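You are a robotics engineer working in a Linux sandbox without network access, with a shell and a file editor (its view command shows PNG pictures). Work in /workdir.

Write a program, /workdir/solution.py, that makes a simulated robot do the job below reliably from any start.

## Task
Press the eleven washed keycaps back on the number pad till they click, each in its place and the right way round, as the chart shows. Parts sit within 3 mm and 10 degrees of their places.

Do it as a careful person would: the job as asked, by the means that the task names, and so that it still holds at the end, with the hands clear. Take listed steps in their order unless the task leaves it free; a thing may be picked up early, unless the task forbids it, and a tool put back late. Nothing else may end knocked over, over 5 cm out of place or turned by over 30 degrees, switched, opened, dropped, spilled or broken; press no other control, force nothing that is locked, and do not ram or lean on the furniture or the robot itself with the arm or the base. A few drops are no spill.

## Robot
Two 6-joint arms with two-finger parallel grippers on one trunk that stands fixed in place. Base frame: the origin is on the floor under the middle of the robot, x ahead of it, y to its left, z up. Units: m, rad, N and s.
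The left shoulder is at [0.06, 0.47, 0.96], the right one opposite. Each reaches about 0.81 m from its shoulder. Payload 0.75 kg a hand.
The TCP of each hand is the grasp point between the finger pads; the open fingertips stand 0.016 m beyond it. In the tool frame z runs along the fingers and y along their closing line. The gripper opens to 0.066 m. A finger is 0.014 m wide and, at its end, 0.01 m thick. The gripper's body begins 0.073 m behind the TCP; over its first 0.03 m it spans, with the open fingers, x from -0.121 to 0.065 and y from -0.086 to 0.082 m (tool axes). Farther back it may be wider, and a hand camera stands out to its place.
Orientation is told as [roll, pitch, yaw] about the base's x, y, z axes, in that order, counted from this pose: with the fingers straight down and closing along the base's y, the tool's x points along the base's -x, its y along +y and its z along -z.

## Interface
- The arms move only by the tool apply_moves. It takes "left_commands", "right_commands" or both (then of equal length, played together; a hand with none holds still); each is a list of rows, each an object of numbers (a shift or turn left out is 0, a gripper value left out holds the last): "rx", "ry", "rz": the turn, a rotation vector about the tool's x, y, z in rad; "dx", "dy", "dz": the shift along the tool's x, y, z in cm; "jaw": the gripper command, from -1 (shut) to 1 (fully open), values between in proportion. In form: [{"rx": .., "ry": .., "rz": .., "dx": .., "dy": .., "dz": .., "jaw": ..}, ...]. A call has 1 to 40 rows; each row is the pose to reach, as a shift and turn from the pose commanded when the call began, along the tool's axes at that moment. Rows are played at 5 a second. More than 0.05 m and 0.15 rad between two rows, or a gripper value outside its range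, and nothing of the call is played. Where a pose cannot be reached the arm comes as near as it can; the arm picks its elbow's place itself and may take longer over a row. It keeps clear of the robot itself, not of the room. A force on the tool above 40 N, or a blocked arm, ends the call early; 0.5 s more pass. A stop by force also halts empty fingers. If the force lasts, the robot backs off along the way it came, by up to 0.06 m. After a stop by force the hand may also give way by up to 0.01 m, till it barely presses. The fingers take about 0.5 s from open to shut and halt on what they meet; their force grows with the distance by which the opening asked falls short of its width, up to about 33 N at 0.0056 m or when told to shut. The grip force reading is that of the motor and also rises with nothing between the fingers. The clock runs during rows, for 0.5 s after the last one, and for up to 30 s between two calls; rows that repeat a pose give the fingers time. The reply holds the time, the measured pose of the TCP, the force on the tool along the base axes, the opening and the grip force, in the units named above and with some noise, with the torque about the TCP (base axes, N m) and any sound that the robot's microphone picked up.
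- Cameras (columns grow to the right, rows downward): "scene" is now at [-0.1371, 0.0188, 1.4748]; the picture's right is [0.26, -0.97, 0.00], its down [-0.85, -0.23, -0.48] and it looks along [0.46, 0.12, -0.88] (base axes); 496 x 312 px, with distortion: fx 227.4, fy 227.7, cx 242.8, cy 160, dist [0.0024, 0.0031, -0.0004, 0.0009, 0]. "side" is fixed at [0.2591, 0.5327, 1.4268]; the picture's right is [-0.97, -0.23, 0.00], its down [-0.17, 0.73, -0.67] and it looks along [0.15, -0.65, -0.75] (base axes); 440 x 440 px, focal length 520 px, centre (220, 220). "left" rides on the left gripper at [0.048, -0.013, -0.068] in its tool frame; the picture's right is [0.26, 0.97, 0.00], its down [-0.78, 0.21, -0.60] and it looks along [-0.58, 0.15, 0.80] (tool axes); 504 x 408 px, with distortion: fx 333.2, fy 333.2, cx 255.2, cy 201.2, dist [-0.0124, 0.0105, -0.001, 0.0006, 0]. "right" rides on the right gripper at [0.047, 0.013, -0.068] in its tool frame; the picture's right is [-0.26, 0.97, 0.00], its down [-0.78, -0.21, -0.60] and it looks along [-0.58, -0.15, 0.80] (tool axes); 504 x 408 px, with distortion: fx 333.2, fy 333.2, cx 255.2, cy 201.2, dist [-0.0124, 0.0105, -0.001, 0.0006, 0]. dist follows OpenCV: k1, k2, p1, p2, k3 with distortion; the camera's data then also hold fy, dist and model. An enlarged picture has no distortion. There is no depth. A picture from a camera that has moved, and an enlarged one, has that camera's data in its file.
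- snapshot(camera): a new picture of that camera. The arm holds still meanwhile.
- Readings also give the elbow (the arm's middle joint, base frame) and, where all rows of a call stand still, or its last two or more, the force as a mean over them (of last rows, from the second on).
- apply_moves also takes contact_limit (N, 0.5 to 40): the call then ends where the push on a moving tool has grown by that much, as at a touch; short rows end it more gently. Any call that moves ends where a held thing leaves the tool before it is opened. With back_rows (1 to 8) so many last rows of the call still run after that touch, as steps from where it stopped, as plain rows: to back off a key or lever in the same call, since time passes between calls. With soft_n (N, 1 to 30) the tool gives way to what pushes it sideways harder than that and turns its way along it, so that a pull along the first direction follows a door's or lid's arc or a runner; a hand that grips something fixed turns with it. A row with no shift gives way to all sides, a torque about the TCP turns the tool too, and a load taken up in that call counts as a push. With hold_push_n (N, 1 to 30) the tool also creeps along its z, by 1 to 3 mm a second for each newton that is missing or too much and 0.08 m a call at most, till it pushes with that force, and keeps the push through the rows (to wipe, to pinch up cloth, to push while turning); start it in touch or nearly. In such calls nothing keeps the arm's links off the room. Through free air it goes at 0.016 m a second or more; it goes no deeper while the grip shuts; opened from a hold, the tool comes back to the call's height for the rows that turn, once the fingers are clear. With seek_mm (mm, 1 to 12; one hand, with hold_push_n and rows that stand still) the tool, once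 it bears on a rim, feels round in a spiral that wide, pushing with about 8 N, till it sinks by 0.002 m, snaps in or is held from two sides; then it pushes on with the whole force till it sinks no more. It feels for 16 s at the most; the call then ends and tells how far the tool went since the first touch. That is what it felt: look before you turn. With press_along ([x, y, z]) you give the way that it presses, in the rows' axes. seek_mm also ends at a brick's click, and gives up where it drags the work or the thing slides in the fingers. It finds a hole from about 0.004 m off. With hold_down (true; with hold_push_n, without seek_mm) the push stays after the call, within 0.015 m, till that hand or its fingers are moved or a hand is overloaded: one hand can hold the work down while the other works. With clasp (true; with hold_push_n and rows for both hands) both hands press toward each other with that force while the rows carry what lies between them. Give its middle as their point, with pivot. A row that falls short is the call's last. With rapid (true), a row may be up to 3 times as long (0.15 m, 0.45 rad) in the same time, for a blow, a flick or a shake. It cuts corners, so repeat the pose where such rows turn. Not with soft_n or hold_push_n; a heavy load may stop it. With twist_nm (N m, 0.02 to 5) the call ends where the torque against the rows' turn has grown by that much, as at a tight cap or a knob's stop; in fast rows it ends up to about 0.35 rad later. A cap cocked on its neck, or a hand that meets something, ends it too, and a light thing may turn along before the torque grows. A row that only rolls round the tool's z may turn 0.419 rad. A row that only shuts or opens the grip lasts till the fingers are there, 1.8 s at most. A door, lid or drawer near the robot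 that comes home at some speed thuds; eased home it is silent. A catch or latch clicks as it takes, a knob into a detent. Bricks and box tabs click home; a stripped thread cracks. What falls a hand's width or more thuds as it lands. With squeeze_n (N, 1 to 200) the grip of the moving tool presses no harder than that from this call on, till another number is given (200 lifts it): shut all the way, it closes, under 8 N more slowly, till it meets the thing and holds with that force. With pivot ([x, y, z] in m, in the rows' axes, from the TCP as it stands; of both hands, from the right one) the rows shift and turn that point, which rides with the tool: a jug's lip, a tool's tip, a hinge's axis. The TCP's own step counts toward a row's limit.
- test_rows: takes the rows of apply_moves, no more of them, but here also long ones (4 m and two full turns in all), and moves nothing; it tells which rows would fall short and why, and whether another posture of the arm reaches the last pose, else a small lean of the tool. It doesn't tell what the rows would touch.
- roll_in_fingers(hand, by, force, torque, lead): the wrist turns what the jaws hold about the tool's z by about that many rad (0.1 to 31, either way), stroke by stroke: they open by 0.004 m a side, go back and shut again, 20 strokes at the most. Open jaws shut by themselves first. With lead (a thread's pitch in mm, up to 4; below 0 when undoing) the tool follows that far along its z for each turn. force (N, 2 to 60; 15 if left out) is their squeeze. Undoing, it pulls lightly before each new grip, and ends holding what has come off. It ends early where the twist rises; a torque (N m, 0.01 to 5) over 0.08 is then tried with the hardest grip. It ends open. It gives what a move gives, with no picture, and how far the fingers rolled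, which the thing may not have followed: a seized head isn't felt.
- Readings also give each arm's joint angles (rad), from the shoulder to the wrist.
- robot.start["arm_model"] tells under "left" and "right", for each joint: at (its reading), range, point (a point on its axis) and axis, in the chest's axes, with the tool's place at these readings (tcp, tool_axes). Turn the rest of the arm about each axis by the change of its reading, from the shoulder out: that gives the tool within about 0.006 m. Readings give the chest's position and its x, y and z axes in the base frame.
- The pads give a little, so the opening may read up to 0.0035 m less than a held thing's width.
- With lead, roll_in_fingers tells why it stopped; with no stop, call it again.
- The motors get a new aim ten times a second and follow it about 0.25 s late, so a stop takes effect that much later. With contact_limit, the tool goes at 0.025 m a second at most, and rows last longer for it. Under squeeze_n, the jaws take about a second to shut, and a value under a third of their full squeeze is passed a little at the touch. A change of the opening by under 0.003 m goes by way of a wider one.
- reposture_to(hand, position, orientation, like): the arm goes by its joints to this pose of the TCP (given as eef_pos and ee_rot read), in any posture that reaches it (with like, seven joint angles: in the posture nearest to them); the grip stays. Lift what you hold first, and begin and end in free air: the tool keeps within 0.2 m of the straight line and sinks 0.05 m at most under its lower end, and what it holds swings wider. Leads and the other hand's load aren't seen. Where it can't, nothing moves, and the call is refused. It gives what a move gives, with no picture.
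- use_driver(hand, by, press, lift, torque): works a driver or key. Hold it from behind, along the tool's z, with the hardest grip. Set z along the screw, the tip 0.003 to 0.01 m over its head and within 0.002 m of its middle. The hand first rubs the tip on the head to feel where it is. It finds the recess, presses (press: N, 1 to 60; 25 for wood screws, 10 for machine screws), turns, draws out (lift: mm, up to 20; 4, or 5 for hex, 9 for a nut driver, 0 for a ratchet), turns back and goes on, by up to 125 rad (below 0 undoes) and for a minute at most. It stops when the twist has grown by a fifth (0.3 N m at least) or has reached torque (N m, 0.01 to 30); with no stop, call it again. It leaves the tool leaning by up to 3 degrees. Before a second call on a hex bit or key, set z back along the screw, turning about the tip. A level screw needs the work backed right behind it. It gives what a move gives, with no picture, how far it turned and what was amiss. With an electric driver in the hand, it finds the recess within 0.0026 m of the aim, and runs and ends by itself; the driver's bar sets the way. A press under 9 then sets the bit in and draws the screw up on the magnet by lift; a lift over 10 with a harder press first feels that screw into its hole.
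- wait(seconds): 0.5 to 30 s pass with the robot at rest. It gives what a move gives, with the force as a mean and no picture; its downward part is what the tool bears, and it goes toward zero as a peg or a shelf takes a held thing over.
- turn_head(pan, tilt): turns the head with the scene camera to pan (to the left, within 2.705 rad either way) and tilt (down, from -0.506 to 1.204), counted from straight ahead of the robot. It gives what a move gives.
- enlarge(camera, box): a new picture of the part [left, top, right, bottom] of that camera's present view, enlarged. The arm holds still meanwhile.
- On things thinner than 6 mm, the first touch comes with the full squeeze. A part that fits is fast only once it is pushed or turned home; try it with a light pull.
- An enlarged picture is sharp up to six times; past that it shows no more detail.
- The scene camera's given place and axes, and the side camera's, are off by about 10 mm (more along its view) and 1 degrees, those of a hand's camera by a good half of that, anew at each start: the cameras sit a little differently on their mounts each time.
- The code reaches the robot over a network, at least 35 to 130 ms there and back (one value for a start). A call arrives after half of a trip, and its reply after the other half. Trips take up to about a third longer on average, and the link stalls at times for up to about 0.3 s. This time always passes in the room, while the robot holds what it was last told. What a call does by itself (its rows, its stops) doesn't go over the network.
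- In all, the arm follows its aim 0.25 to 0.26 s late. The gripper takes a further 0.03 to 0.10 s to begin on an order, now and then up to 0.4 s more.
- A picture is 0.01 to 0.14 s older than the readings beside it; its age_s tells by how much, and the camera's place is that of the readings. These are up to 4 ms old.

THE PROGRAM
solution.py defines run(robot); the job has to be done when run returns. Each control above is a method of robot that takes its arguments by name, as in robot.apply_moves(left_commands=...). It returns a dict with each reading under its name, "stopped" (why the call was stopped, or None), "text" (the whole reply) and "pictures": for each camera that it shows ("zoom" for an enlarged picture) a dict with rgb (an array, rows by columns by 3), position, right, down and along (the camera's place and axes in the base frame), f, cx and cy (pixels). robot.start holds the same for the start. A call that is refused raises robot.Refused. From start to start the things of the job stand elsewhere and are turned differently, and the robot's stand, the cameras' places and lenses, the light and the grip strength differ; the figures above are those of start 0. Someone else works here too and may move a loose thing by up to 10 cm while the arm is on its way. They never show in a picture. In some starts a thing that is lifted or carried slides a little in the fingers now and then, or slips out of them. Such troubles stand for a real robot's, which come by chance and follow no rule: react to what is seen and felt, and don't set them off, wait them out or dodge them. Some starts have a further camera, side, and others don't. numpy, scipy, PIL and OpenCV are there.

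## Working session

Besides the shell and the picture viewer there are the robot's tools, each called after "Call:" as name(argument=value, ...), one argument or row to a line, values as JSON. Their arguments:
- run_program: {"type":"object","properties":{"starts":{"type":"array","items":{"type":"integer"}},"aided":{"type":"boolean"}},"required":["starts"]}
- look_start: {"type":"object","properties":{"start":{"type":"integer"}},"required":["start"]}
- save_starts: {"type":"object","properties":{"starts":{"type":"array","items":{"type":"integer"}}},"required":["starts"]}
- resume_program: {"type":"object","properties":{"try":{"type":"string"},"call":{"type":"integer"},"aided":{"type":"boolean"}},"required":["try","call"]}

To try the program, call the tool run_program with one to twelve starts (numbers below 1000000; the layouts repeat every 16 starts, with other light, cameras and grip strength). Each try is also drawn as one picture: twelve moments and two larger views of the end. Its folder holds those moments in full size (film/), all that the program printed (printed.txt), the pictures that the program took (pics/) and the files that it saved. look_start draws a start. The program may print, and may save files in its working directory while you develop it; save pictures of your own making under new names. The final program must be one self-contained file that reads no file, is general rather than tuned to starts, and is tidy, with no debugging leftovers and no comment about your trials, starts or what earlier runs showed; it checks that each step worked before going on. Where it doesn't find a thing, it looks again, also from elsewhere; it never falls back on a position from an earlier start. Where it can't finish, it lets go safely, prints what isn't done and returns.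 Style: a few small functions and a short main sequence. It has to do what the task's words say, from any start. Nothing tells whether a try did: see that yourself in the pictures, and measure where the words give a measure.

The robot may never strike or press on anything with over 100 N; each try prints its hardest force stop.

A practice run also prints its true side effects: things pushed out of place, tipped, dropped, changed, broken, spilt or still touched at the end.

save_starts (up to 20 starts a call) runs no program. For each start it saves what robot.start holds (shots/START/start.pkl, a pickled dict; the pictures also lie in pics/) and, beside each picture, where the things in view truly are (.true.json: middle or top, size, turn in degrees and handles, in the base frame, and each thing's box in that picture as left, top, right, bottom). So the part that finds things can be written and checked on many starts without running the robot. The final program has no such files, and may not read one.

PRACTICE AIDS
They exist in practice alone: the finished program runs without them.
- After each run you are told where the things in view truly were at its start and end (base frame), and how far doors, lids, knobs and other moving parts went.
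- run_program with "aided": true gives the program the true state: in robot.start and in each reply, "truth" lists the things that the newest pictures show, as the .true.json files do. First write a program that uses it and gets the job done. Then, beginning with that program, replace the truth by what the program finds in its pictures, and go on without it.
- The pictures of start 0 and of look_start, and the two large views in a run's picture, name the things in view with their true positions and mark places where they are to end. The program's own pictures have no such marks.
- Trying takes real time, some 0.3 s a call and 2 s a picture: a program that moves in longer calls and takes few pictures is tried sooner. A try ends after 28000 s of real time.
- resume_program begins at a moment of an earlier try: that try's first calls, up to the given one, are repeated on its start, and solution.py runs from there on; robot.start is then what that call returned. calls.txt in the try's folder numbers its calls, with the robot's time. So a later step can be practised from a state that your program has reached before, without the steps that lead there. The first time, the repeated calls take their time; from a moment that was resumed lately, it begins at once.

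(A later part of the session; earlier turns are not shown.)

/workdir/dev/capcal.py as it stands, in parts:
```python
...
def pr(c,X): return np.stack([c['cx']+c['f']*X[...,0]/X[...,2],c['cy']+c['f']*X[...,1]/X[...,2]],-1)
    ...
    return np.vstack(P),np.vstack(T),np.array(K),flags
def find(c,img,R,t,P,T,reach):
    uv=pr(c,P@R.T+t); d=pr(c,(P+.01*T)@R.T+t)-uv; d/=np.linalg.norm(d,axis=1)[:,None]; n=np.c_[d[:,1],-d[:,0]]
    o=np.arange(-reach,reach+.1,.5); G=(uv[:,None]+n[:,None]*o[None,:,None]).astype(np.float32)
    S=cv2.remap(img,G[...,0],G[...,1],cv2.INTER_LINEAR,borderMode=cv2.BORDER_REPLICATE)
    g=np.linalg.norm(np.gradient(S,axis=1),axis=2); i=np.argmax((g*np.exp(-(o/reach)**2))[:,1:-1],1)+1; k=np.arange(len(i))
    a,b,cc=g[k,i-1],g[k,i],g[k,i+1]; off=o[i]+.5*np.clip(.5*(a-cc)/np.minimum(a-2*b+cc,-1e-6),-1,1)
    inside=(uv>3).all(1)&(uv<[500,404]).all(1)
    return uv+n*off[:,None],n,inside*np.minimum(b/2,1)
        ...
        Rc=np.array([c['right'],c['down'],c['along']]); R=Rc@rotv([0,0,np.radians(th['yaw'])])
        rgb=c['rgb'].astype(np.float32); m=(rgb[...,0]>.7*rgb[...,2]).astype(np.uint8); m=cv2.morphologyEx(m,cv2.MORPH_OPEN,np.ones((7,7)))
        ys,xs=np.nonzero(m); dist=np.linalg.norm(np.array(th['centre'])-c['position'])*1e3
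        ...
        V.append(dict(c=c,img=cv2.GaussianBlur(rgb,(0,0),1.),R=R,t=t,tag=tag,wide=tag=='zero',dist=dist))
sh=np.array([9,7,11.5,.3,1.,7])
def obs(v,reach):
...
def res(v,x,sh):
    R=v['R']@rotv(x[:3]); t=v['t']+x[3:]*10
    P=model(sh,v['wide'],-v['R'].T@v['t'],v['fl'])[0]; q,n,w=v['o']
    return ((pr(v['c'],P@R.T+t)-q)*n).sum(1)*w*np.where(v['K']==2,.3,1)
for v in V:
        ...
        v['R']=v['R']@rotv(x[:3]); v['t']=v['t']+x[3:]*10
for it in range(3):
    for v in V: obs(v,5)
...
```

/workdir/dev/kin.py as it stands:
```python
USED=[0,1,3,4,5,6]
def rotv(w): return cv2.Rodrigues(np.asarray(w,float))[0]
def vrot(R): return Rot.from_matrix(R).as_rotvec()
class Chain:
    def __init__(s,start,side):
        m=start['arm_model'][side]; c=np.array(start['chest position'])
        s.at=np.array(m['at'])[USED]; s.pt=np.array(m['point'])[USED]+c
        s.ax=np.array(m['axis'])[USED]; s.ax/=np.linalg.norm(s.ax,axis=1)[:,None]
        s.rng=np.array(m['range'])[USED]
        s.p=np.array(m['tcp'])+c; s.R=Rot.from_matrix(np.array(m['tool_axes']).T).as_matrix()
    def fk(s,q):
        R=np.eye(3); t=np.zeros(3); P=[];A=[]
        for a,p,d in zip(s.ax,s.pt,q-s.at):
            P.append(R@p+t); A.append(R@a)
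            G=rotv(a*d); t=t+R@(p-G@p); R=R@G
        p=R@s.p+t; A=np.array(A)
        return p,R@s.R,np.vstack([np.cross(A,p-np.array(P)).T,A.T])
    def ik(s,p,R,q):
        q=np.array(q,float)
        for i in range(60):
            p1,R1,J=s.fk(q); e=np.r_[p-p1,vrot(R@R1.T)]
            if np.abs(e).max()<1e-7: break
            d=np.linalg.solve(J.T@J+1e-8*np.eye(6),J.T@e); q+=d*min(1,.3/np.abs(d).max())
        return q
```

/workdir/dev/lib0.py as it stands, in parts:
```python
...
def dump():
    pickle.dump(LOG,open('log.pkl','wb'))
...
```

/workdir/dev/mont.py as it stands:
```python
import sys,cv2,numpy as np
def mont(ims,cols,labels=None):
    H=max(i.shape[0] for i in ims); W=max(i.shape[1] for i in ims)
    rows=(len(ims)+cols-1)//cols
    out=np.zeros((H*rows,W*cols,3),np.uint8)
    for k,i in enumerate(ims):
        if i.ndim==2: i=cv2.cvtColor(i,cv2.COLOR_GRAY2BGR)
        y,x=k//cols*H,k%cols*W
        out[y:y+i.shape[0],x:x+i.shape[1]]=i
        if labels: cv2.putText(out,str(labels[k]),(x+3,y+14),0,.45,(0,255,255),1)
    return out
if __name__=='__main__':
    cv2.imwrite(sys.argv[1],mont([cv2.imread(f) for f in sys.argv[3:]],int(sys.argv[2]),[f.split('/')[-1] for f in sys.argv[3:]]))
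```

View /workdir/out/m.png

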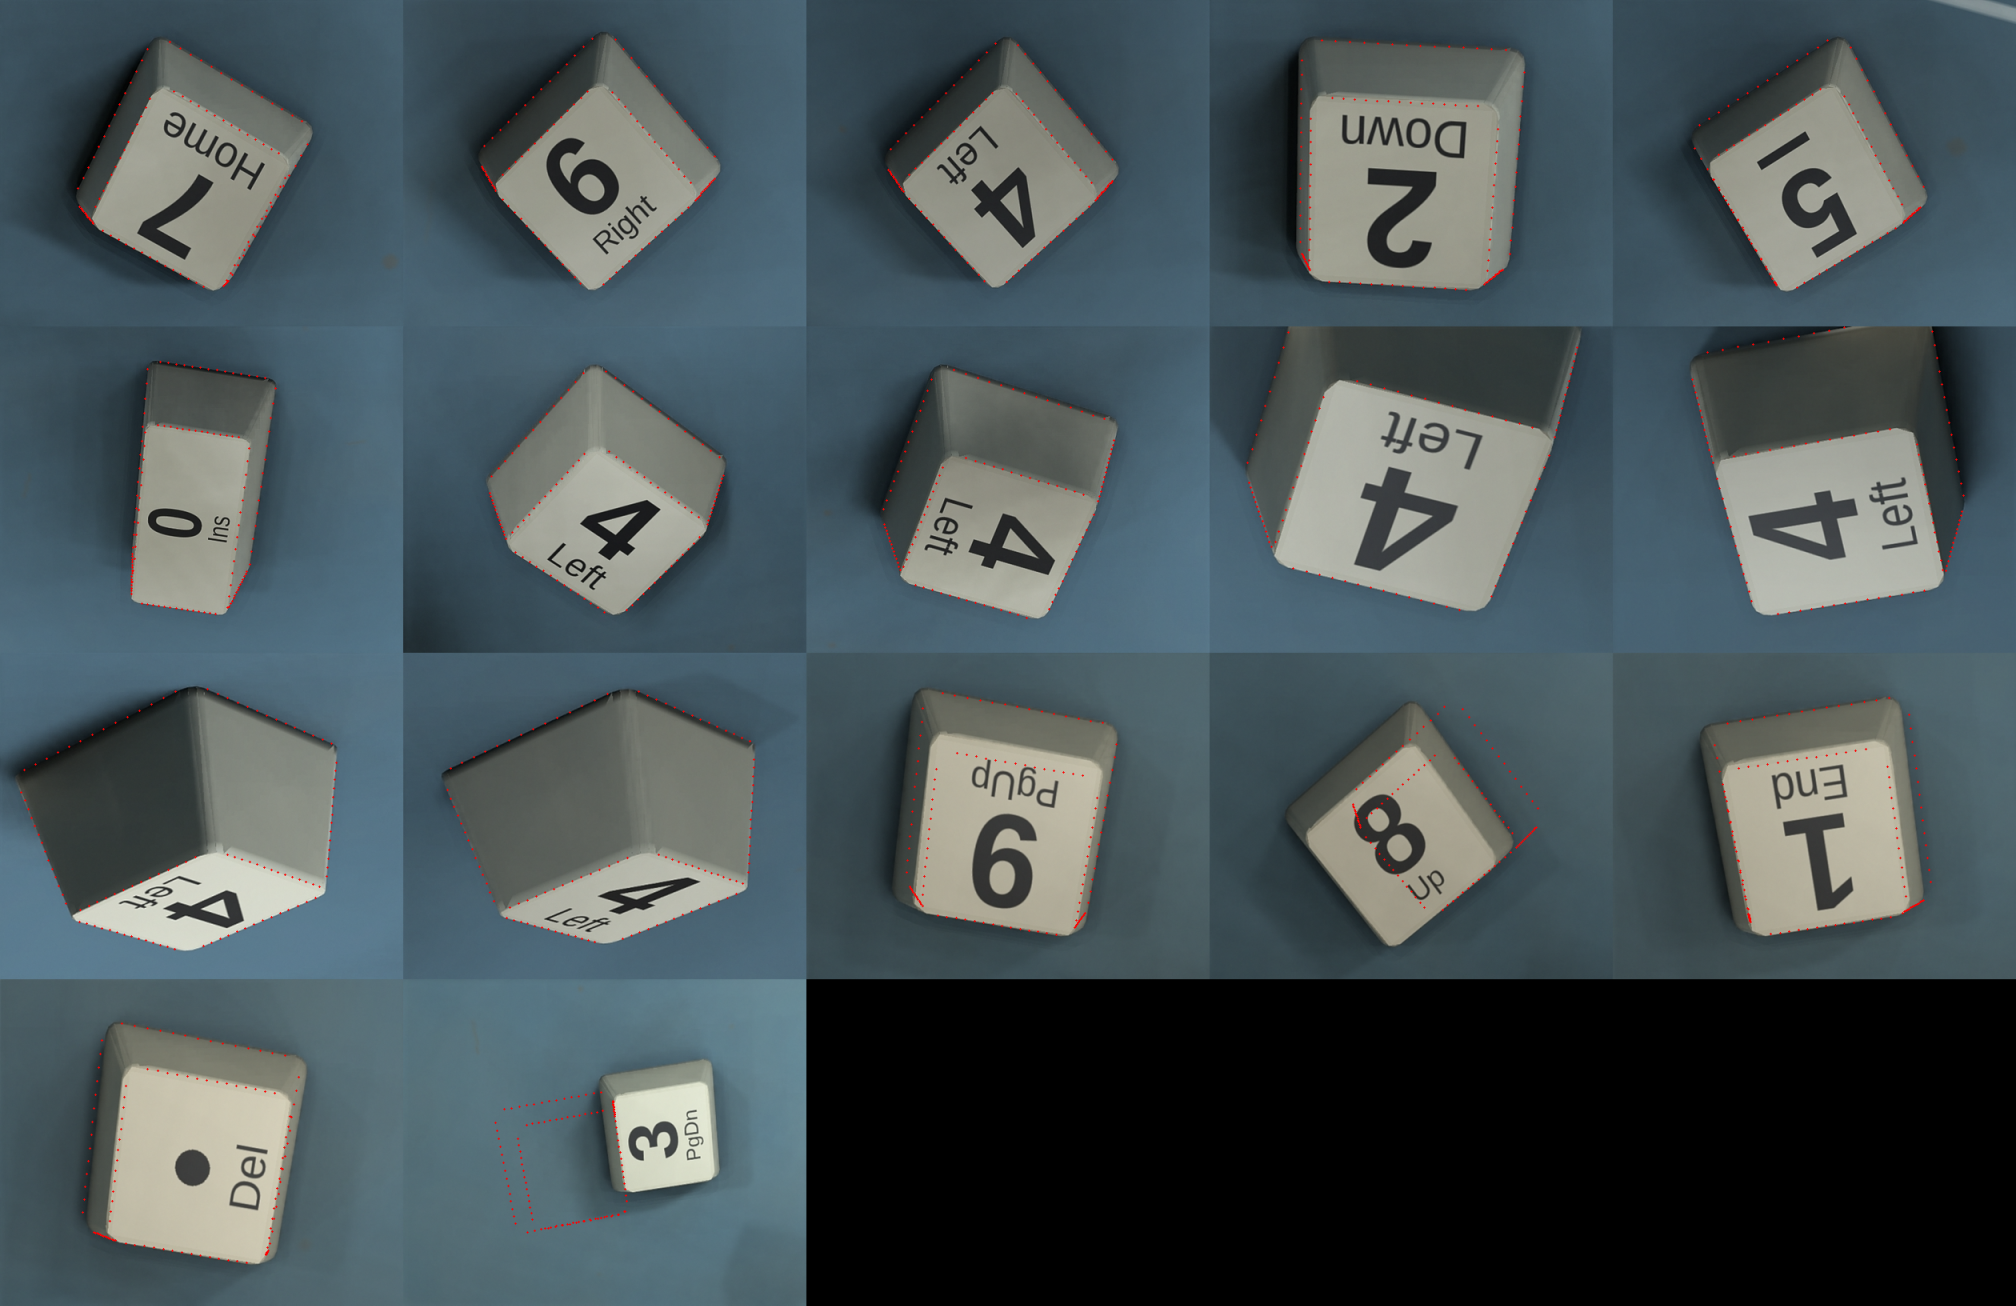

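```bash
cd /workdir; python3 - <<'E'
s=open('dev/capcal.py').read()
s=s.replace("m=(rgb[...,0]>.7*rgb[...,2]).astype(np.uint8);","ra=cv2.GaussianBlur(rgb[...,0]/(rgb[...,2]+5),(0,0),2); m=(ra>np.median(ra[:,:30])+.17).astype(np.uint8);")
s=s.replace("sh=np.array([9,7,11.5,.3,1.,7])","sh=np.array([9,7.04,11.5,0,1.2,7.04])")
a=s.index('for it in range(3):'); b=s.index('ims=[]')
s=s[:a]+s[b:]
s+='''
tiles=[];LEG={}
for v in V:
    g=(np.arange(256)-127.5)/16; X,Y=np.meshgrid(g,-g); uv=pr(v['c'],np.dstack([X,Y,X*0+11.5])@v['R'].T+v['t']).astype(np.float32)
    im=cv2.remap(v['c']['rgb'][...,1],uv[...,0],uv[...,1],cv2.INTER_CUBIC); tiles.append(im); LEG.setdefault(v['tag'],[]).append(im)
pickle.dump(LEG,open('out/leg.pkl','wb')); cv2.imwrite('out/m2.png',mont(tiles,6))
'''
open('dev/capcal.py','w').write(s)
E
python3 dev/capcal.py
```

```text
seven 142.7 138.7 [-0.4 -0.7] [np.float64(0.31), np.float64(0.4), np.float64(0.44), np.float64(0.2)]
six 150.9 147.6 [-0.  -0.8] [np.float64(0.13), np.float64(-0.0), np.float64(0.06), np.float64(-0.24)]
four 151.0 146.5 [ 0.1 -0.6] [np.float64(-0.02), np.float64(-0.02), np.float64(0.09), np.float64(-0.21)]
two 142.2 142.5 [ 3.8 -5. ] [np.float64(-1.33), np.float64(-0.37), np.float64(-0.06), np.float64(-0.82)]
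five 154.9 148.5 [ 0.3 -0.3] [np.float64(0.15), np.float64(-0.12), np.float64(-0.07), np.float64(-0.41)]
zero 207.3 207.2 [ 0.4 -1.3] [np.float64(0.15), np.float64(0.34), np.float64(0.09), np.float64(0.21)]
four 139.9 137.7 [0.7 2.7] [np.float64(-0.15), np.float64(-0.18), np.float64(0.47), np.float64(-0.05)]
four 139.0 137.8 [0.2 0. ] [np.float64(0.28), np.float64(-0.09), np.float64(0.27), np.float64(-0.64)]
four 136.5 135.6 [ 1.  -1.1] [np.float64(0.0), np.float64(0.03), np.float64(0.06), np.float64(-0.13)]
four 135.2 134.4 [ 0.9 -0.9] [np.float64(0.0), np.float64(-0.09), np.float64(-0.05), np.float64(0.16)]
four 160.5 161.2 [-0.3 -0.7] [np.float64(0.1), np.float64(0.16), np.float64(-0.15), np.float64(-0.01)]
four 159.7 158.1 [ 1.4 -0.2] [np.float64(0.03), np.float64(-0.04), np.float64(-0.04), np.float64(0.03)]
nine 139.5 144.9 [ 0.9 -7.1] [np.float64(-0.03), np.float64(0.27), np.float64(0.49), np.float64(-0.07)]
eight 150.2 151.7 [1.3 1.9] [np.float64(-0.27), np.float64(0.08), np.float64(0.59), np.float64(-0.29)]
one 140.9 143.8 [ 1.5 -3.2] [np.float64(-0.12), np.float64(0.49), np.float64(1.12), np.float64(0.45)]
point 143.9 147.5 [-1.3 -5.4] [np.float64(-0.34), np.float64(0.71), np.float64(1.22), np.float64(0.43)]
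three 149.0 152.9 [-1.7 -0.1] [np.float64(0.16), np.float64(0.38), np.float64(0.15), np.float64(-0.05)]
```

View /workdir/out/m2.png

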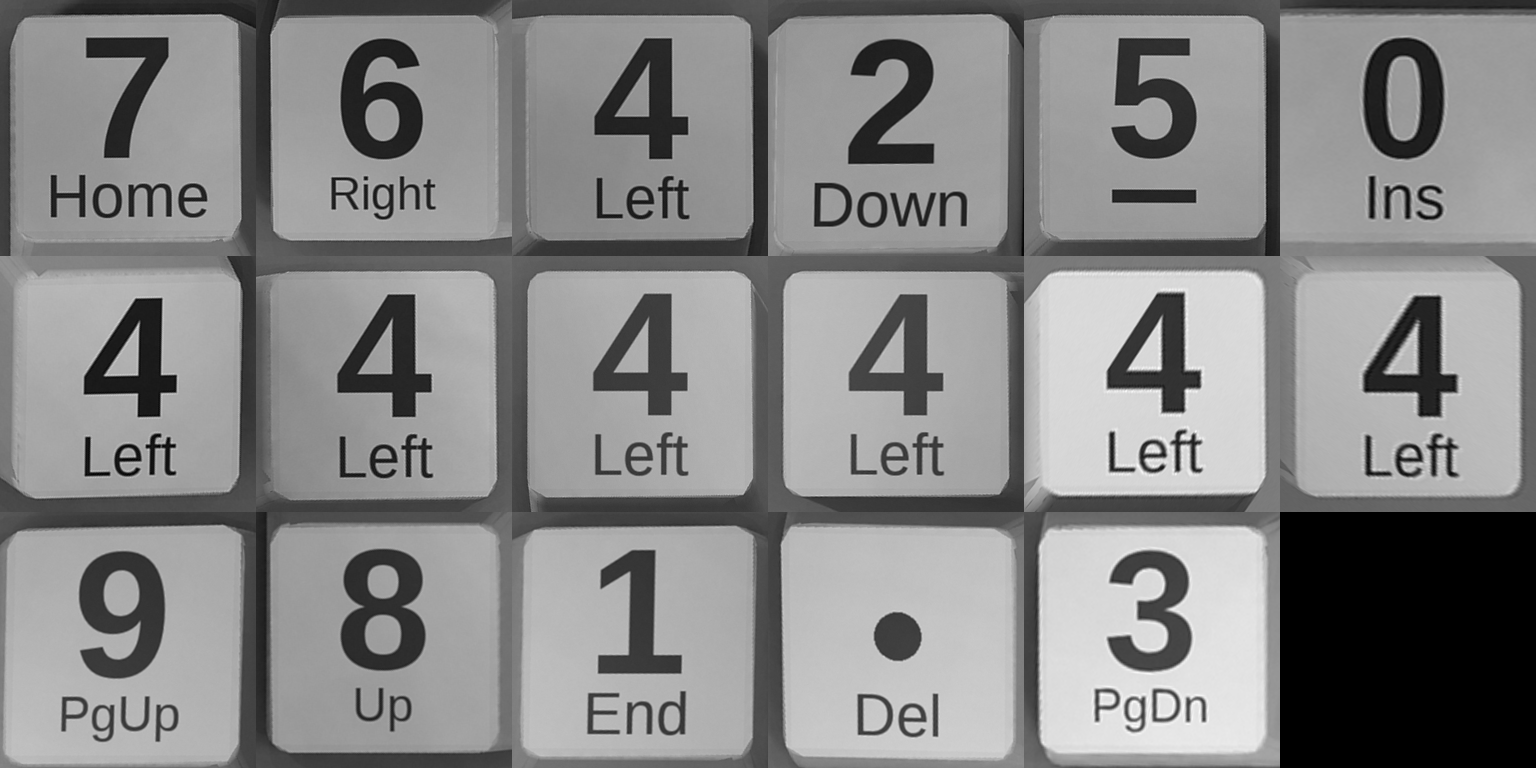

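```bash
cd /workdir; python3 - <<'E'
s=open('dev/capcal.py').read()
s=s.replace("def find(c,img,R,t,P,T,reach):","def find(c,img,R,t,P,T,reach,K):")
s=s.replace("g=np.linalg.norm(np.gradient(S,axis=1),axis=2);","""sg=np.sign(((uv-pr(c,R@[0,0,7.]+t))*n).sum(1))[:,None]; L=-sg*np.gradient(S.mean(2),axis=1); Q=-sg*np.gradient(S[...,0]/(S[...,2]+5),axis=1)*80
    g=np.maximum(np.where(np.isin(K,(1,2))[:,None],L*(3 if reach<15 else 1),Q),1e-3);""")
s=s.replace("P,T,reach)\ndef res","P,T,reach,K)\ndef res").replace("np.where(v['K']==2,.3,1)","np.where(v['K']==2,1,1)")
open('dev/capcal.py','w').write(s)
E
python3 dev/capcal.py | sed 's/np.float64//g'
```

```text
seven 142.7 137.4 [-0.  -0.4] [(0.23), (-0.09), (0.31), (0.52)]
six 150.9 146.9 [-0.  -0.7] [(0.04), (-0.63), (-0.17), (0.01)]
four 151.0 145.8 [ 0.2 -0.7] [(0.02), (-0.6), (-0.25), (0.04)]
two 142.2 137.9 [-0.4 -1. ] [(0.33), (0.39), (-0.23), (0.32)]
five 154.9 148.5 [-0.1 -0.5] [(0.52), (-0.66), (0.21), (0.11)]
zero 207.3 206.0 [ 0.9 -0.9] [(0.38), (-0.21), (0.19), (0.03)]
four 139.9 136.4 [0.7 2.1] [(-0.26), (0.16), (0.23), (-0.13)]
four 139.0 136.3 [ 0.7 -0.5] [(-0.04), (-0.19), (0.01), (-0.26)]
four 136.5 135.2 [ 0.7 -1. ] [(0.0), (-0.26), (-0.31), (0.06)]
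four 135.2 134.3 [ 0.8 -0.8] [(0.19), (0.06), (-0.2), (0.39)]
four 160.5 162.0 [-0.2 -0.6] [(-0.46), (-0.04), (0.19), (-0.25)]
four 159.7 158.7 [ 1.7 -0.4] [(-0.17), (-0.1), (0.0), (0.18)]
nine 139.5 139.0 [1.1 2.6] [(0.23), (-0.23), (0.05), (-0.12)]
eight 150.2 149.7 [0.4 2.4] [(0.1), (-0.01), (0.06), (-0.19)]
one 140.9 140.6 [0.7 2.9] [(0.41), (-0.07), (0.03), (-0.08)]
point 143.9 143.7 [0.5 3. ] [(0.08), (-0.31), (0.03), (-0.02)]
three 149.0 151.6 [-1.8 -0.1] [(0.23), (-0.04), (-0.09), (-0.12)]
```

View /workdir/out/m2.png

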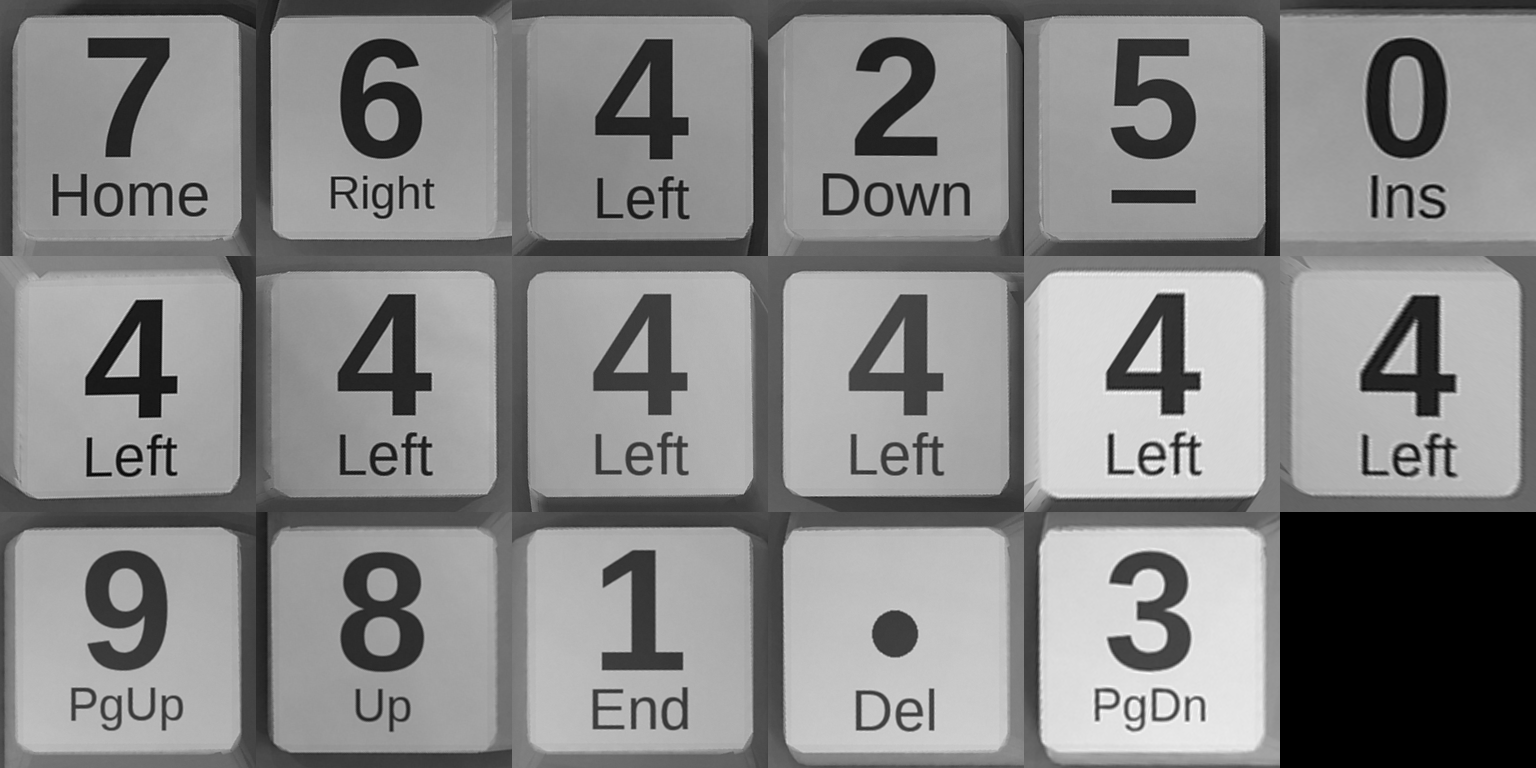

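```bash
cd /workdir; cat > dev/padcal.py <<'E'
import pickle,sys,glob,numpy as np,cv2
sys.path.insert(0,'dev')
exec(open('dev/lib0.py').read()); exec(open('dev/kin.py').read())
from mont import mont
from scipy.optimize import least_squares
ST=np.array([(-1,1),(0,1),(1,1),(-1,0),(0,0),(1,0),(-1,-1),(0,-1),(1,-1),(-.5,-2),(1,-2)])*19.05
def und(c):
    if 'dist' not in c: return c['rgb']
    K=np.array([[c['f'],0,c['cx']],[0,c.get('fy',c['f']),c['cy']],[0,0,1]]); m=cv2.initUndistortRectifyMap(K,np.array(c['dist']),None,K,c['rgb'].shape[1::-1],cv2.CV_32FC1)
    return cv2.remap(c['rgb'],*m,cv2.INTER_CUBIC)
def pr(c,X): return np.stack([c['cx']+c['f']*X[...,0]/X[...,2],c['cy']+c['f']*X[...,1]/X[...,2]],-1)
def reds(rgb):
    f=cv2.GaussianBlur(rgb.astype(np.float32),(0,0),.7); r=(f[...,0]-(f[...,1]+f[...,2])/2)/(f.sum(2)+40)
    n,lab,st,ce=cv2.connectedComponentsWithStats((r>.1).astype(np.uint8))
    return np.array([ce[i] for i in range(1,n) if st[i,4]>15]).reshape(-1,2)
def solve(c,th):
    rgb=und(c); B=reds(rgb); Rc=np.array([c['right'],c['down'],c['along']]); R=Rc@rotv([0,0,np.radians(th['yaw'])])
    t=Rc@(np.array(th['centre'])*[1,1,0]+[0,0,.761]-c['position'])*1e3+R@[-9.5,-3,0]; P=np.c_[ST,np.zeros(11)]
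    if len(B)<6: return
    uv=pr(c,P@R.T+t); best=None
    for b in B:
        for u in uv:
          if np.linalg.norm(b-u)>70: continue
          for s in (.93,1,1.07):
            d=np.linalg.norm((b+(uv-u)*s)[:,None]-B[None],axis=2); sc=np.exp(-(d.min(1)/6)**2).sum()
            if best is None or sc>best[0]: best=(sc,d)
    if best is None: return
    d=best[1]; x=np.zeros(6)
    for tol in (12,6,3):
        ok=d.min(1)<tol
        if ok.sum()<6: return
        Q=B[d.argmin(1)[ok]]
        s=least_squares(lambda x:(pr(c,P[ok]@(R@rotv(x[:3])).T+t+x[3:]*100)-Q).ravel(),x,loss='cauchy',f_scale=tol/4); x=s.x
        d=np.linalg.norm(pr(c,P@(R@rotv(x[:3])).T+t+x[3:]*100)[:,None]-B[None],axis=2)
    return dict(c=c,rgb=rgb,R=R@rotv(x[:3]),t=t+x[3:]*100,n=ok.sum(),rms=np.std(s.fun),P=P[ok],Q=Q)
def rect(v,z,x0=-35,x1=55,y0=-55,y1=55,s=4):
    X,Y=np.meshgrid(np.arange(x0,x1,1/s),np.arange(y1,y0,-1/s)); uv=pr(v['c'],np.dstack([X,Y,X*0+z])@v['R'].T+v['t']).astype(np.float32)
    return cv2.remap(v['rgb'],uv[...,0],uv[...,1],cv2.INTER_CUBIC)
if __name__=='__main__':
  V=[]
  for run in ['008_start9','008_start4','002_start0']:
    state=None
    for kind,tag,cam,r in pickle.load(open(f'runs/{run}/log.pkl','rb')):
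        if kind=='state': state=r
        if kind not in('zoom','snap') or cam=='side' or tag in('three',): continue
        th=[t for t in r['truth'] if t['name'].startswith('number')]
        if not th: continue
        v=solve(r['pictures']['zoom' if kind=='zoom' else cam],th[0])
        if v: v.update(run=run,cam=cam,tag=tag,state=state,r=r,th=th[0]); V.append(v); print(run,cam,tag,v['n'],round(v['rms'],2),end=' | ')
  pickle.dump(V,open('out/padcal.pkl','wb'))
  G=[v for v in V if v['n']>=10 and v['rms']<.5]; print(len(G))
  ims=[]
  for z in (4,6,8,10,12):
    S=np.array([rect(v,z) for v in G]); ims.append(np.median(S,0).astype(np.uint8)[...,::-1])
  for z in (-10,-8,-6,-2,2):
    S=np.array([rect(v,z,-45,65,-65,65,3.3) for v in G]); ims.append(np.median(S,0).astype(np.uint8)[...,::-1])
  cv2.imwrite('out/m.png',mont(ims,5,[4,6,8,10,12,-10,-8,-6,-2,2]))
E
python3 dev/padcal.py
```

```text
008_start9 right pad 11 0.1 | 008_start9 right pad 11 0.08 | 008_start9 right pad 11 0.11 | 008_start9 right pad 11 0.08 | 008_start9 right pad 11 0.09 | 008_start9 right pad 11 0.07 | 008_start9 right pad 11 0.1 | 008_start9 right pad 11 0.08 | 008_start9 right pad 11 0.09 | 008_start9 right pad 11 0.09 | 008_start9 right pad 11 0.1 | 008_start9 right pad 11 0.1 | 008_start9 right pad 11 0.09 | 008_start9 right pad 11 0.11 | 008_start9 right pad 10 0.09 | 008_start9 right pad 10 0.12 | 008_start9 right pad 6 0.14 | 008_start9 right pad 11 0.08 | 008_start9 right padtop 10 0.09 | 008_start9 right padtop 8 0.08 | 008_start9 right padtop 6 0.06 | 008_start9 right padside 8 1.02 | 008_start9 right padside 8 1.47 | 008_start9 left pad 11 0.11 | 008_start9 left pad 11 0.08 | 008_start9 left pad 11 0.08 | 008_start9 left pad 11 0.09 | 008_start9 left pad 11 0.08 | 008_start9 left pad 11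 0.07 | 008_start9 left pad 11 0.11 | 008_start9 left pad 11 0.07 | 008_start9 left pad 10 0.07 | 008_start9 left pad 11 0.05 | 008_start9 left pad 11 0.08 | 008_start9 left pad 9 0.08 | 008_start9 left pad 11 0.06 | 008_start9 left pad 11 0.07 | 008_start9 left pad 11 0.07 | 008_start9 left pad 11 0.1 | 008_start9 left pad 11 0.14 | 008_start9 left pad 11 0.09 | 008_start4 right pad 11 0.06 | 008_start4 right pad 11 0.09 | 008_start4 right pad 11 0.07 | 008_start4 right pad 11 0.09 | 008_start4 right pad 11 0.08 | 008_start4 right pad 11 0.11 | 008_start4 right pad 11 0.06 | 008_start4 right pad 11 0.09 | 008_start4 right pad 11 0.07 | 008_start4 right pad 11 0.07 | 008_start4 right pad 11 0.13 | 008_start4 right pad 11 0.08 | 008_start4 right pad 11 0.07 | 008_start4 right pad 11 0.09 | 008_start4 right pad 11 0.08 | 008_start4 right pad 11 0.08 | 008_start4 right pad 11 0.09 | 008_start4 right pad 11 0.09 | 008_start4 right padtop 11 0.1 | 008_start4 right padtop 11 0.06 | 008_start4 right padtop 9 0.04 | 008_start4 right padside 7 0.53 | 008_start4 right padside 6 0.42 | 008_start4 left pad 11 0.11 | 008_start4 left pad 11 0.1 | 008_start4 left pad 11 0.13 | 008_start4 left pad 11 0.1 | 008_start4 left pad 11 0.08 | 008_start4 left pad 11 0.15 | 008_start4 left pad 11 0.13 | 008_start4 left pad 11 0.08 | 008_start4 left pad 11 0.09 | 008_start4 left pad 11 0.06 | 008_start4 left pad 11 0.08 | 008_start4 left pad 11 0.08 | 008_start4 left pad 11 0.06 | 008_start4 left pad 11 0.12 | 008_start4 left pad 11 0.08 | 008_start4 left pad 11 0.07 | 008_start4 left pad 11 0.08 | 008_start4 left pad 11 0.08 | 002_start0 right None 8 0.04 | 002_start0 right None 10 0.08 | 002_start0 right None 11 0.18 | 002_start0 right None 11 0.19 | 002_start0 right None 10 0.1 | 002_start0 right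 None 10 0.12 | 78
```

View /workdir/out/m.png

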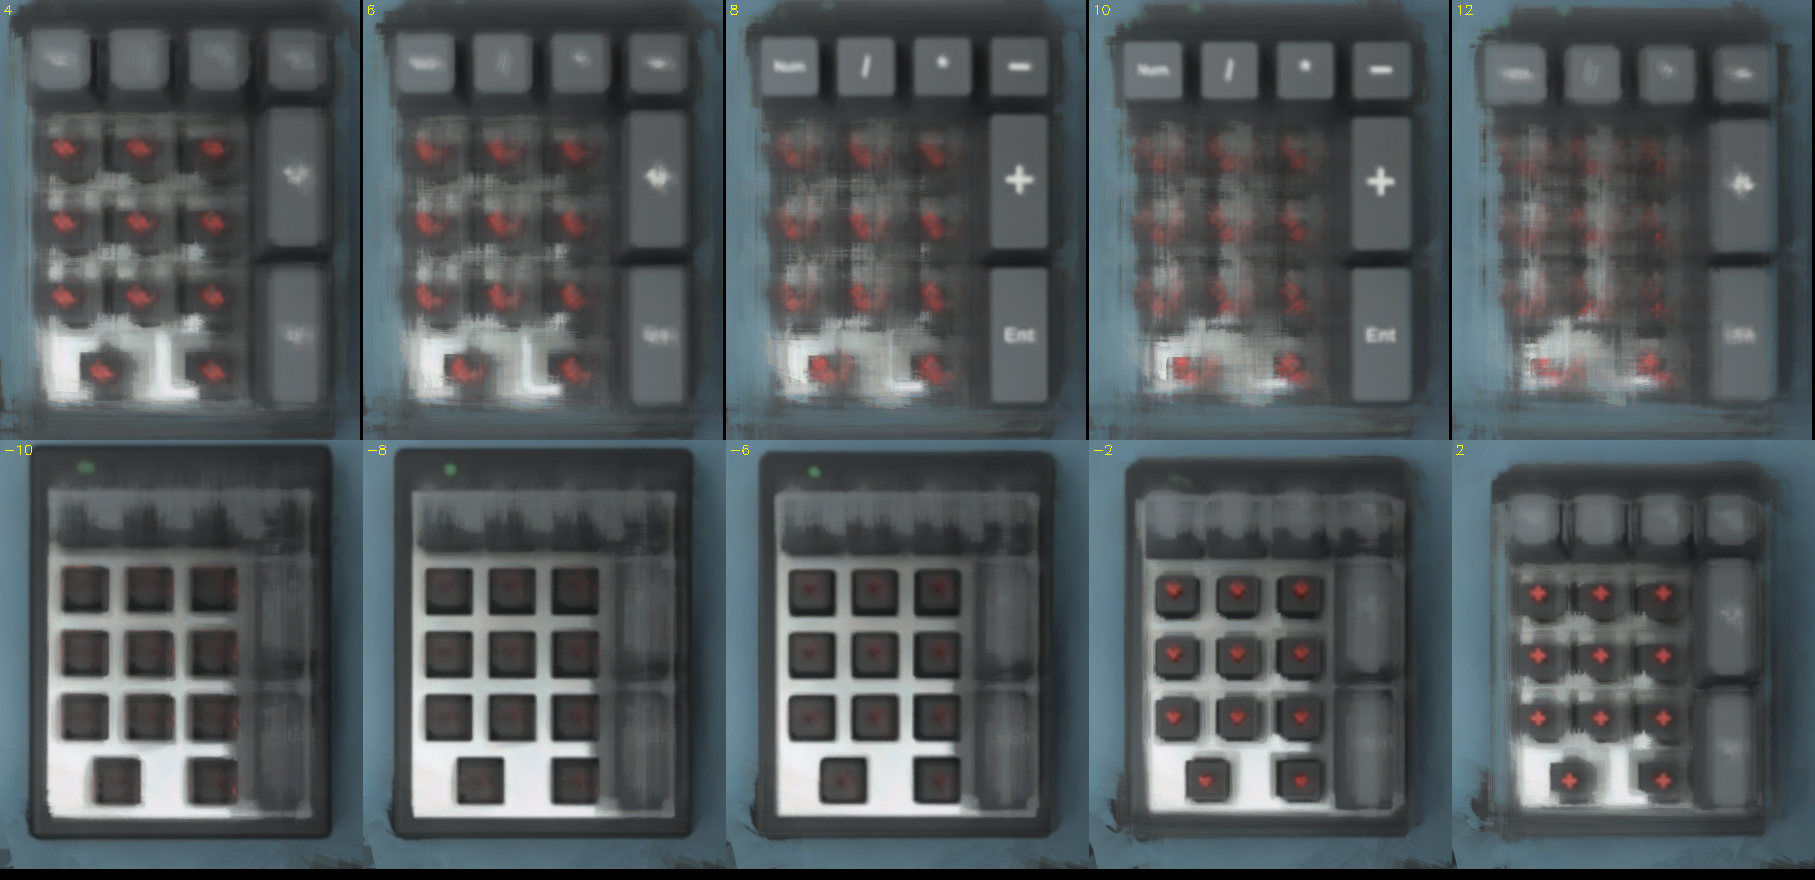

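```bash
cd /workdir; cat > dev/hecal.py <<'E'
import pickle,sys,glob,numpy as np,cv2
sys.path.insert(0,'dev')
exec(open('dev/lib0.py').read()); exec(open('dev/kin.py').read())
from scipy.optimize import least_squares
V=pickle.load(open('out/padcal.pkl','rb'))
def H(R,t): T=np.eye(4);T[:3,:3]=R;T[:3,3]=t;return T
def X(x): return H(rotv(x[:3]),x[3:])
for run,s in (('008_start9',9),('008_start4',4)):
  st=pickle.load(open(f'shots/{s}/start.pkl','rb'))
  for side in ('right','left'):
    C=Chain(st,side); G=[v for v in V if v['run']==run and v['cam']==side and v['tag']=='pad' and v['n']>=9]
    camH=lambda c:H(Rot.from_matrix(np.array([c['right'],c['down'],c['along']]).T).as_matrix(),c['position'])
    M=np.linalg.inv(H(C.R,C.p))@camH(st['pictures'][side])
    for v in G:
        T=camH(v['c'])@np.linalg.inv(M); v['q']=C.ik(T[:3,3],T[:3,:3],np.array(v['state'][side+'_joint angles'])[USED]); v['obs']=H(v['R'],v['t']/1e3)
        p,R,J=C.fk(v['q']); v['tau']=J.T@np.r_[v['state'][side+'_ft_force'],v['state'][side+'_torque']]
    th=G[0]['th']; Rp=rotv([0,0,np.radians(th['yaw'])]); P0=H(Rp,np.array(th['centre'])*[1,1,0]+[0,0,.76]+Rp@[-.009525,-.003,0])
    def res(x,mode):
        out=[]; P=P0@X(np.r_[0,0,x[0],x[1],x[2],0])
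        for v in G:
            dq=x[9:15]*(mode>0)
            if mode>1: dq=dq+x[15:21]*np.tanh(v['tau']/np.array([.1,1,.5,.05,.1,.03]))
            if mode>2: dq=dq+x[21:27]*np.sin(v['q']-G[8]['q'])
            p,R,_=C.fk(v['q']+dq); E=H(R,p)@M@X(x[3:9]*(mode>-1))@v['obs']
            out.append(np.r_[(E[:3,3]-P[:3,3])*1e3,np.degrees(vrot(E[:3,:3]@P[:3,:3].T))])
        return np.array(out)
    print(run,side,len(G),'M',M[:3,3],vrot(M[:3,:3])); r=res(np.zeros(27),0); print(' raw mean',r.mean(0).round(2),'sd',r.std(0).round(2))
    for mode in (0,1,2,3):
        s_=least_squares(lambda x:np.r_[(res(x,mode)*[1,1,1,2,2,2]).ravel(),x*np.r_[100,500,500,[30]*3,[60]*3,[10]*18]],np.zeros(27))
        print('  mode',mode,'sd',res(s_.x,mode).std(0).round(2),'mount',np.degrees(s_.x[3:6]).round(1),(s_.x[6:9]*1e3).round(1),'dq',np.degrees(s_.x[9:15]).round(1),np.degrees(s_.x[15:21]).round(2) if mode>1 else '',np.degrees(s_.x[21:]).round(1) if mode>2 else '')
E
python3 dev/hecal.py
```

```text
008_start9 right 17 M [ 0.0473  0.0122 -0.0677] [-0.4488 -0.5833  1.7593]
 raw mean [ 3.65  0.04 -3.59 -1.01 -2.62 -2.8 ] sd [2.41 1.21 1.2  0.37 0.57 0.49]
  mode 0 sd [1.25 0.75 1.23 0.77 0.66 0.5 ] mount [ 0.8  2.  -2.5] [-2.1  4.7 -2.1] dq [0. 0. 0. 0. 0. 0.]  
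  mode 1 sd [0.12 0.12 0.33 0.2  0.15 0.07] mount [-0.  -0.  -0.6] [ 1.7  1.2 -1.9] dq [-1.3 -0.2  0.2  2.9  0.6 -3.8]  
  mode 2 sd [0.12 0.12 0.28 0.2  0.15 0.07] mount [-0.1 -0.  -0.6] [ 1.7  1.3 -2. ] dq [-1.3 -0.2  0.1  2.9  0.5 -3.8] [ 0.    0.01  0.02 -0.01 -0.01 -0.01] 
  mode 3 sd [0.11 0.15 0.27 0.18 0.14 0.07] mount [-0.   0.  -0.5] [ 1.7  2.7 -3.9] dq [-1.3 -0.   0.3  2.9  0.3 -3.8] [-0.    0.02  0.    0.   -0.01 -0.01] [-0.3 -0.   0.   0.4  0.5  0. ]
008_start9 left 18 M [ 0.0463 -0.012  -0.068 ] [-0.544  -0.4197  1.2643]
 raw mean [ 1.07  0.42 -2.73 -0.37 -1.04 -0.1 ] sd [8.69 5.49 0.61 0.23 0.34 0.1 ]
  mode 0 sd [0.36 0.33 0.71 0.35 0.29 0.11] mount [ 0.4 -0.5  0.1] [-9.1  5.6  0.8] dq [0. 0. 0. 0. 0. 0.]  
  mode 1 sd [0.17 0.11 0.3  0.2  0.22 0.06] mount [ 0.2 -0.3 -0.1] [-9.4  5.2 -0.7] dq [-0.4  0.2 -0.2  0.6  0.8 -0.3]  
  mode 2 sd [0.13 0.1  0.27 0.21 0.21 0.06] mount [ 0.2 -0.3 -0.1] [-9.4  5.1 -0.5] dq [-0.4  0.2 -0.2  0.6  0.9 -0.3] [ 0.01  0.02 -0.   -0.   -0.03  0.03] 
  mode 3 sd [0.14 0.1  0.26 0.21 0.21 0.06] mount [ 0.1 -0.3 -0.1] [-9.4  4.7 -0.2] dq [-0.4  0.3 -0.5  0.6  1.1 -0.3] [ 0.    0.02  0.    0.   -0.02  0.05] [-0.1 -0.1 -0.1 -0.1 -0.3 -0. ]
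008_start4 right 18 M [ 0.0469  0.0128 -0.0675] [-0.4471 -0.5836  1.7574]
 raw mean [ 5.71 -4.06 -1.28 -2.14 -2.64 -0.81] sd [5.68 3.56 2.12 0.52 0.34 0.49]
  mode 0 sd [1.75 1.78 2.18 0.84 0.66 0.51] mount [ 0.1  1.6 -0.7] [ 1.9 -0.  -1.8] dq [0. 0. 0. 0. 0. 0.]  
  mode 1 sd [1.03 1.47 0.89 0.24 0.19 0.14] mount [-0.4  0.3 -0.1] [ 5.5 -4.3  0.8] dq [-1.3 -0.5  0.3  3.5  0.1 -1.8]  
  mode 2 sd [0.96 1.41 0.9  0.26 0.21 0.15] mount [-0.4  0.3 -0.1] [ 5.4 -4.6  1.1] dq [-1.3 -0.4  0.1  3.5  0.3 -1.9] [-0.01  0.01 -0.    0.06 -0.09 -0.  ] 
  mode 3 sd [0.89 1.23 0.88 0.23 0.24 0.18] mount [-0.3  0.3 -0.1] [ 5.5  0.8 -7.2] dq [-1.3  0.7 -0.2  3.5 -0.5 -1.9] [-0.02 -0.    0.02  0.1  -0.12 -0.  ] [-2.5 -0.4  0.  -0.5  1.1  0. ]
008_start4 left 18 M [ 0.0475 -0.0106 -0.068 ] [-0.5421 -0.419   1.2624]
 raw mean [ 0.86 -9.58 -1.31 -1.13 -1.95  0.2 ] sd [4.78 3.8  1.66 0.41 0.24 0.19]
  mode 0 sd [1.03 1.15 1.31 0.68 0.45 0.18] mount [ 0.6 -0.5  1. ] [ 5.4 -0.3 -3.5] dq [0. 0. 0. 0. 0. 0.]  
  mode 1 sd [0.53 0.76 0.64 0.35 0.21 0.07] mount [0.  0.  0.1] [ 4.6 -2.8 -5.3] dq [-1.   0.5 -0.9  1.   2.4 -1.3]  
  mode 2 sd [0.53 0.73 0.62 0.36 0.21 0.07] mount [0.  0.  0.1] [ 4.6 -2.9 -5.3] dq [-1.   0.6 -1.   1.   2.4 -1.3] [ 0.   -0.05  0.02  0.01 -0.02  0.02] 
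  mode 3 sd [0.4  0.51 0.66 0.34 0.2  0.12] mount [ 0.  -0.   0.1] [ 4.9 -0.8 -9.7] dq [-1.   1.4 -1.7  0.9  2.3 -1.2] [-0.01 -0.06  0.02  0.02 -0.04  0.09] [-2.6 -0.1  0.1 -1.   0.4 -0.3]
```

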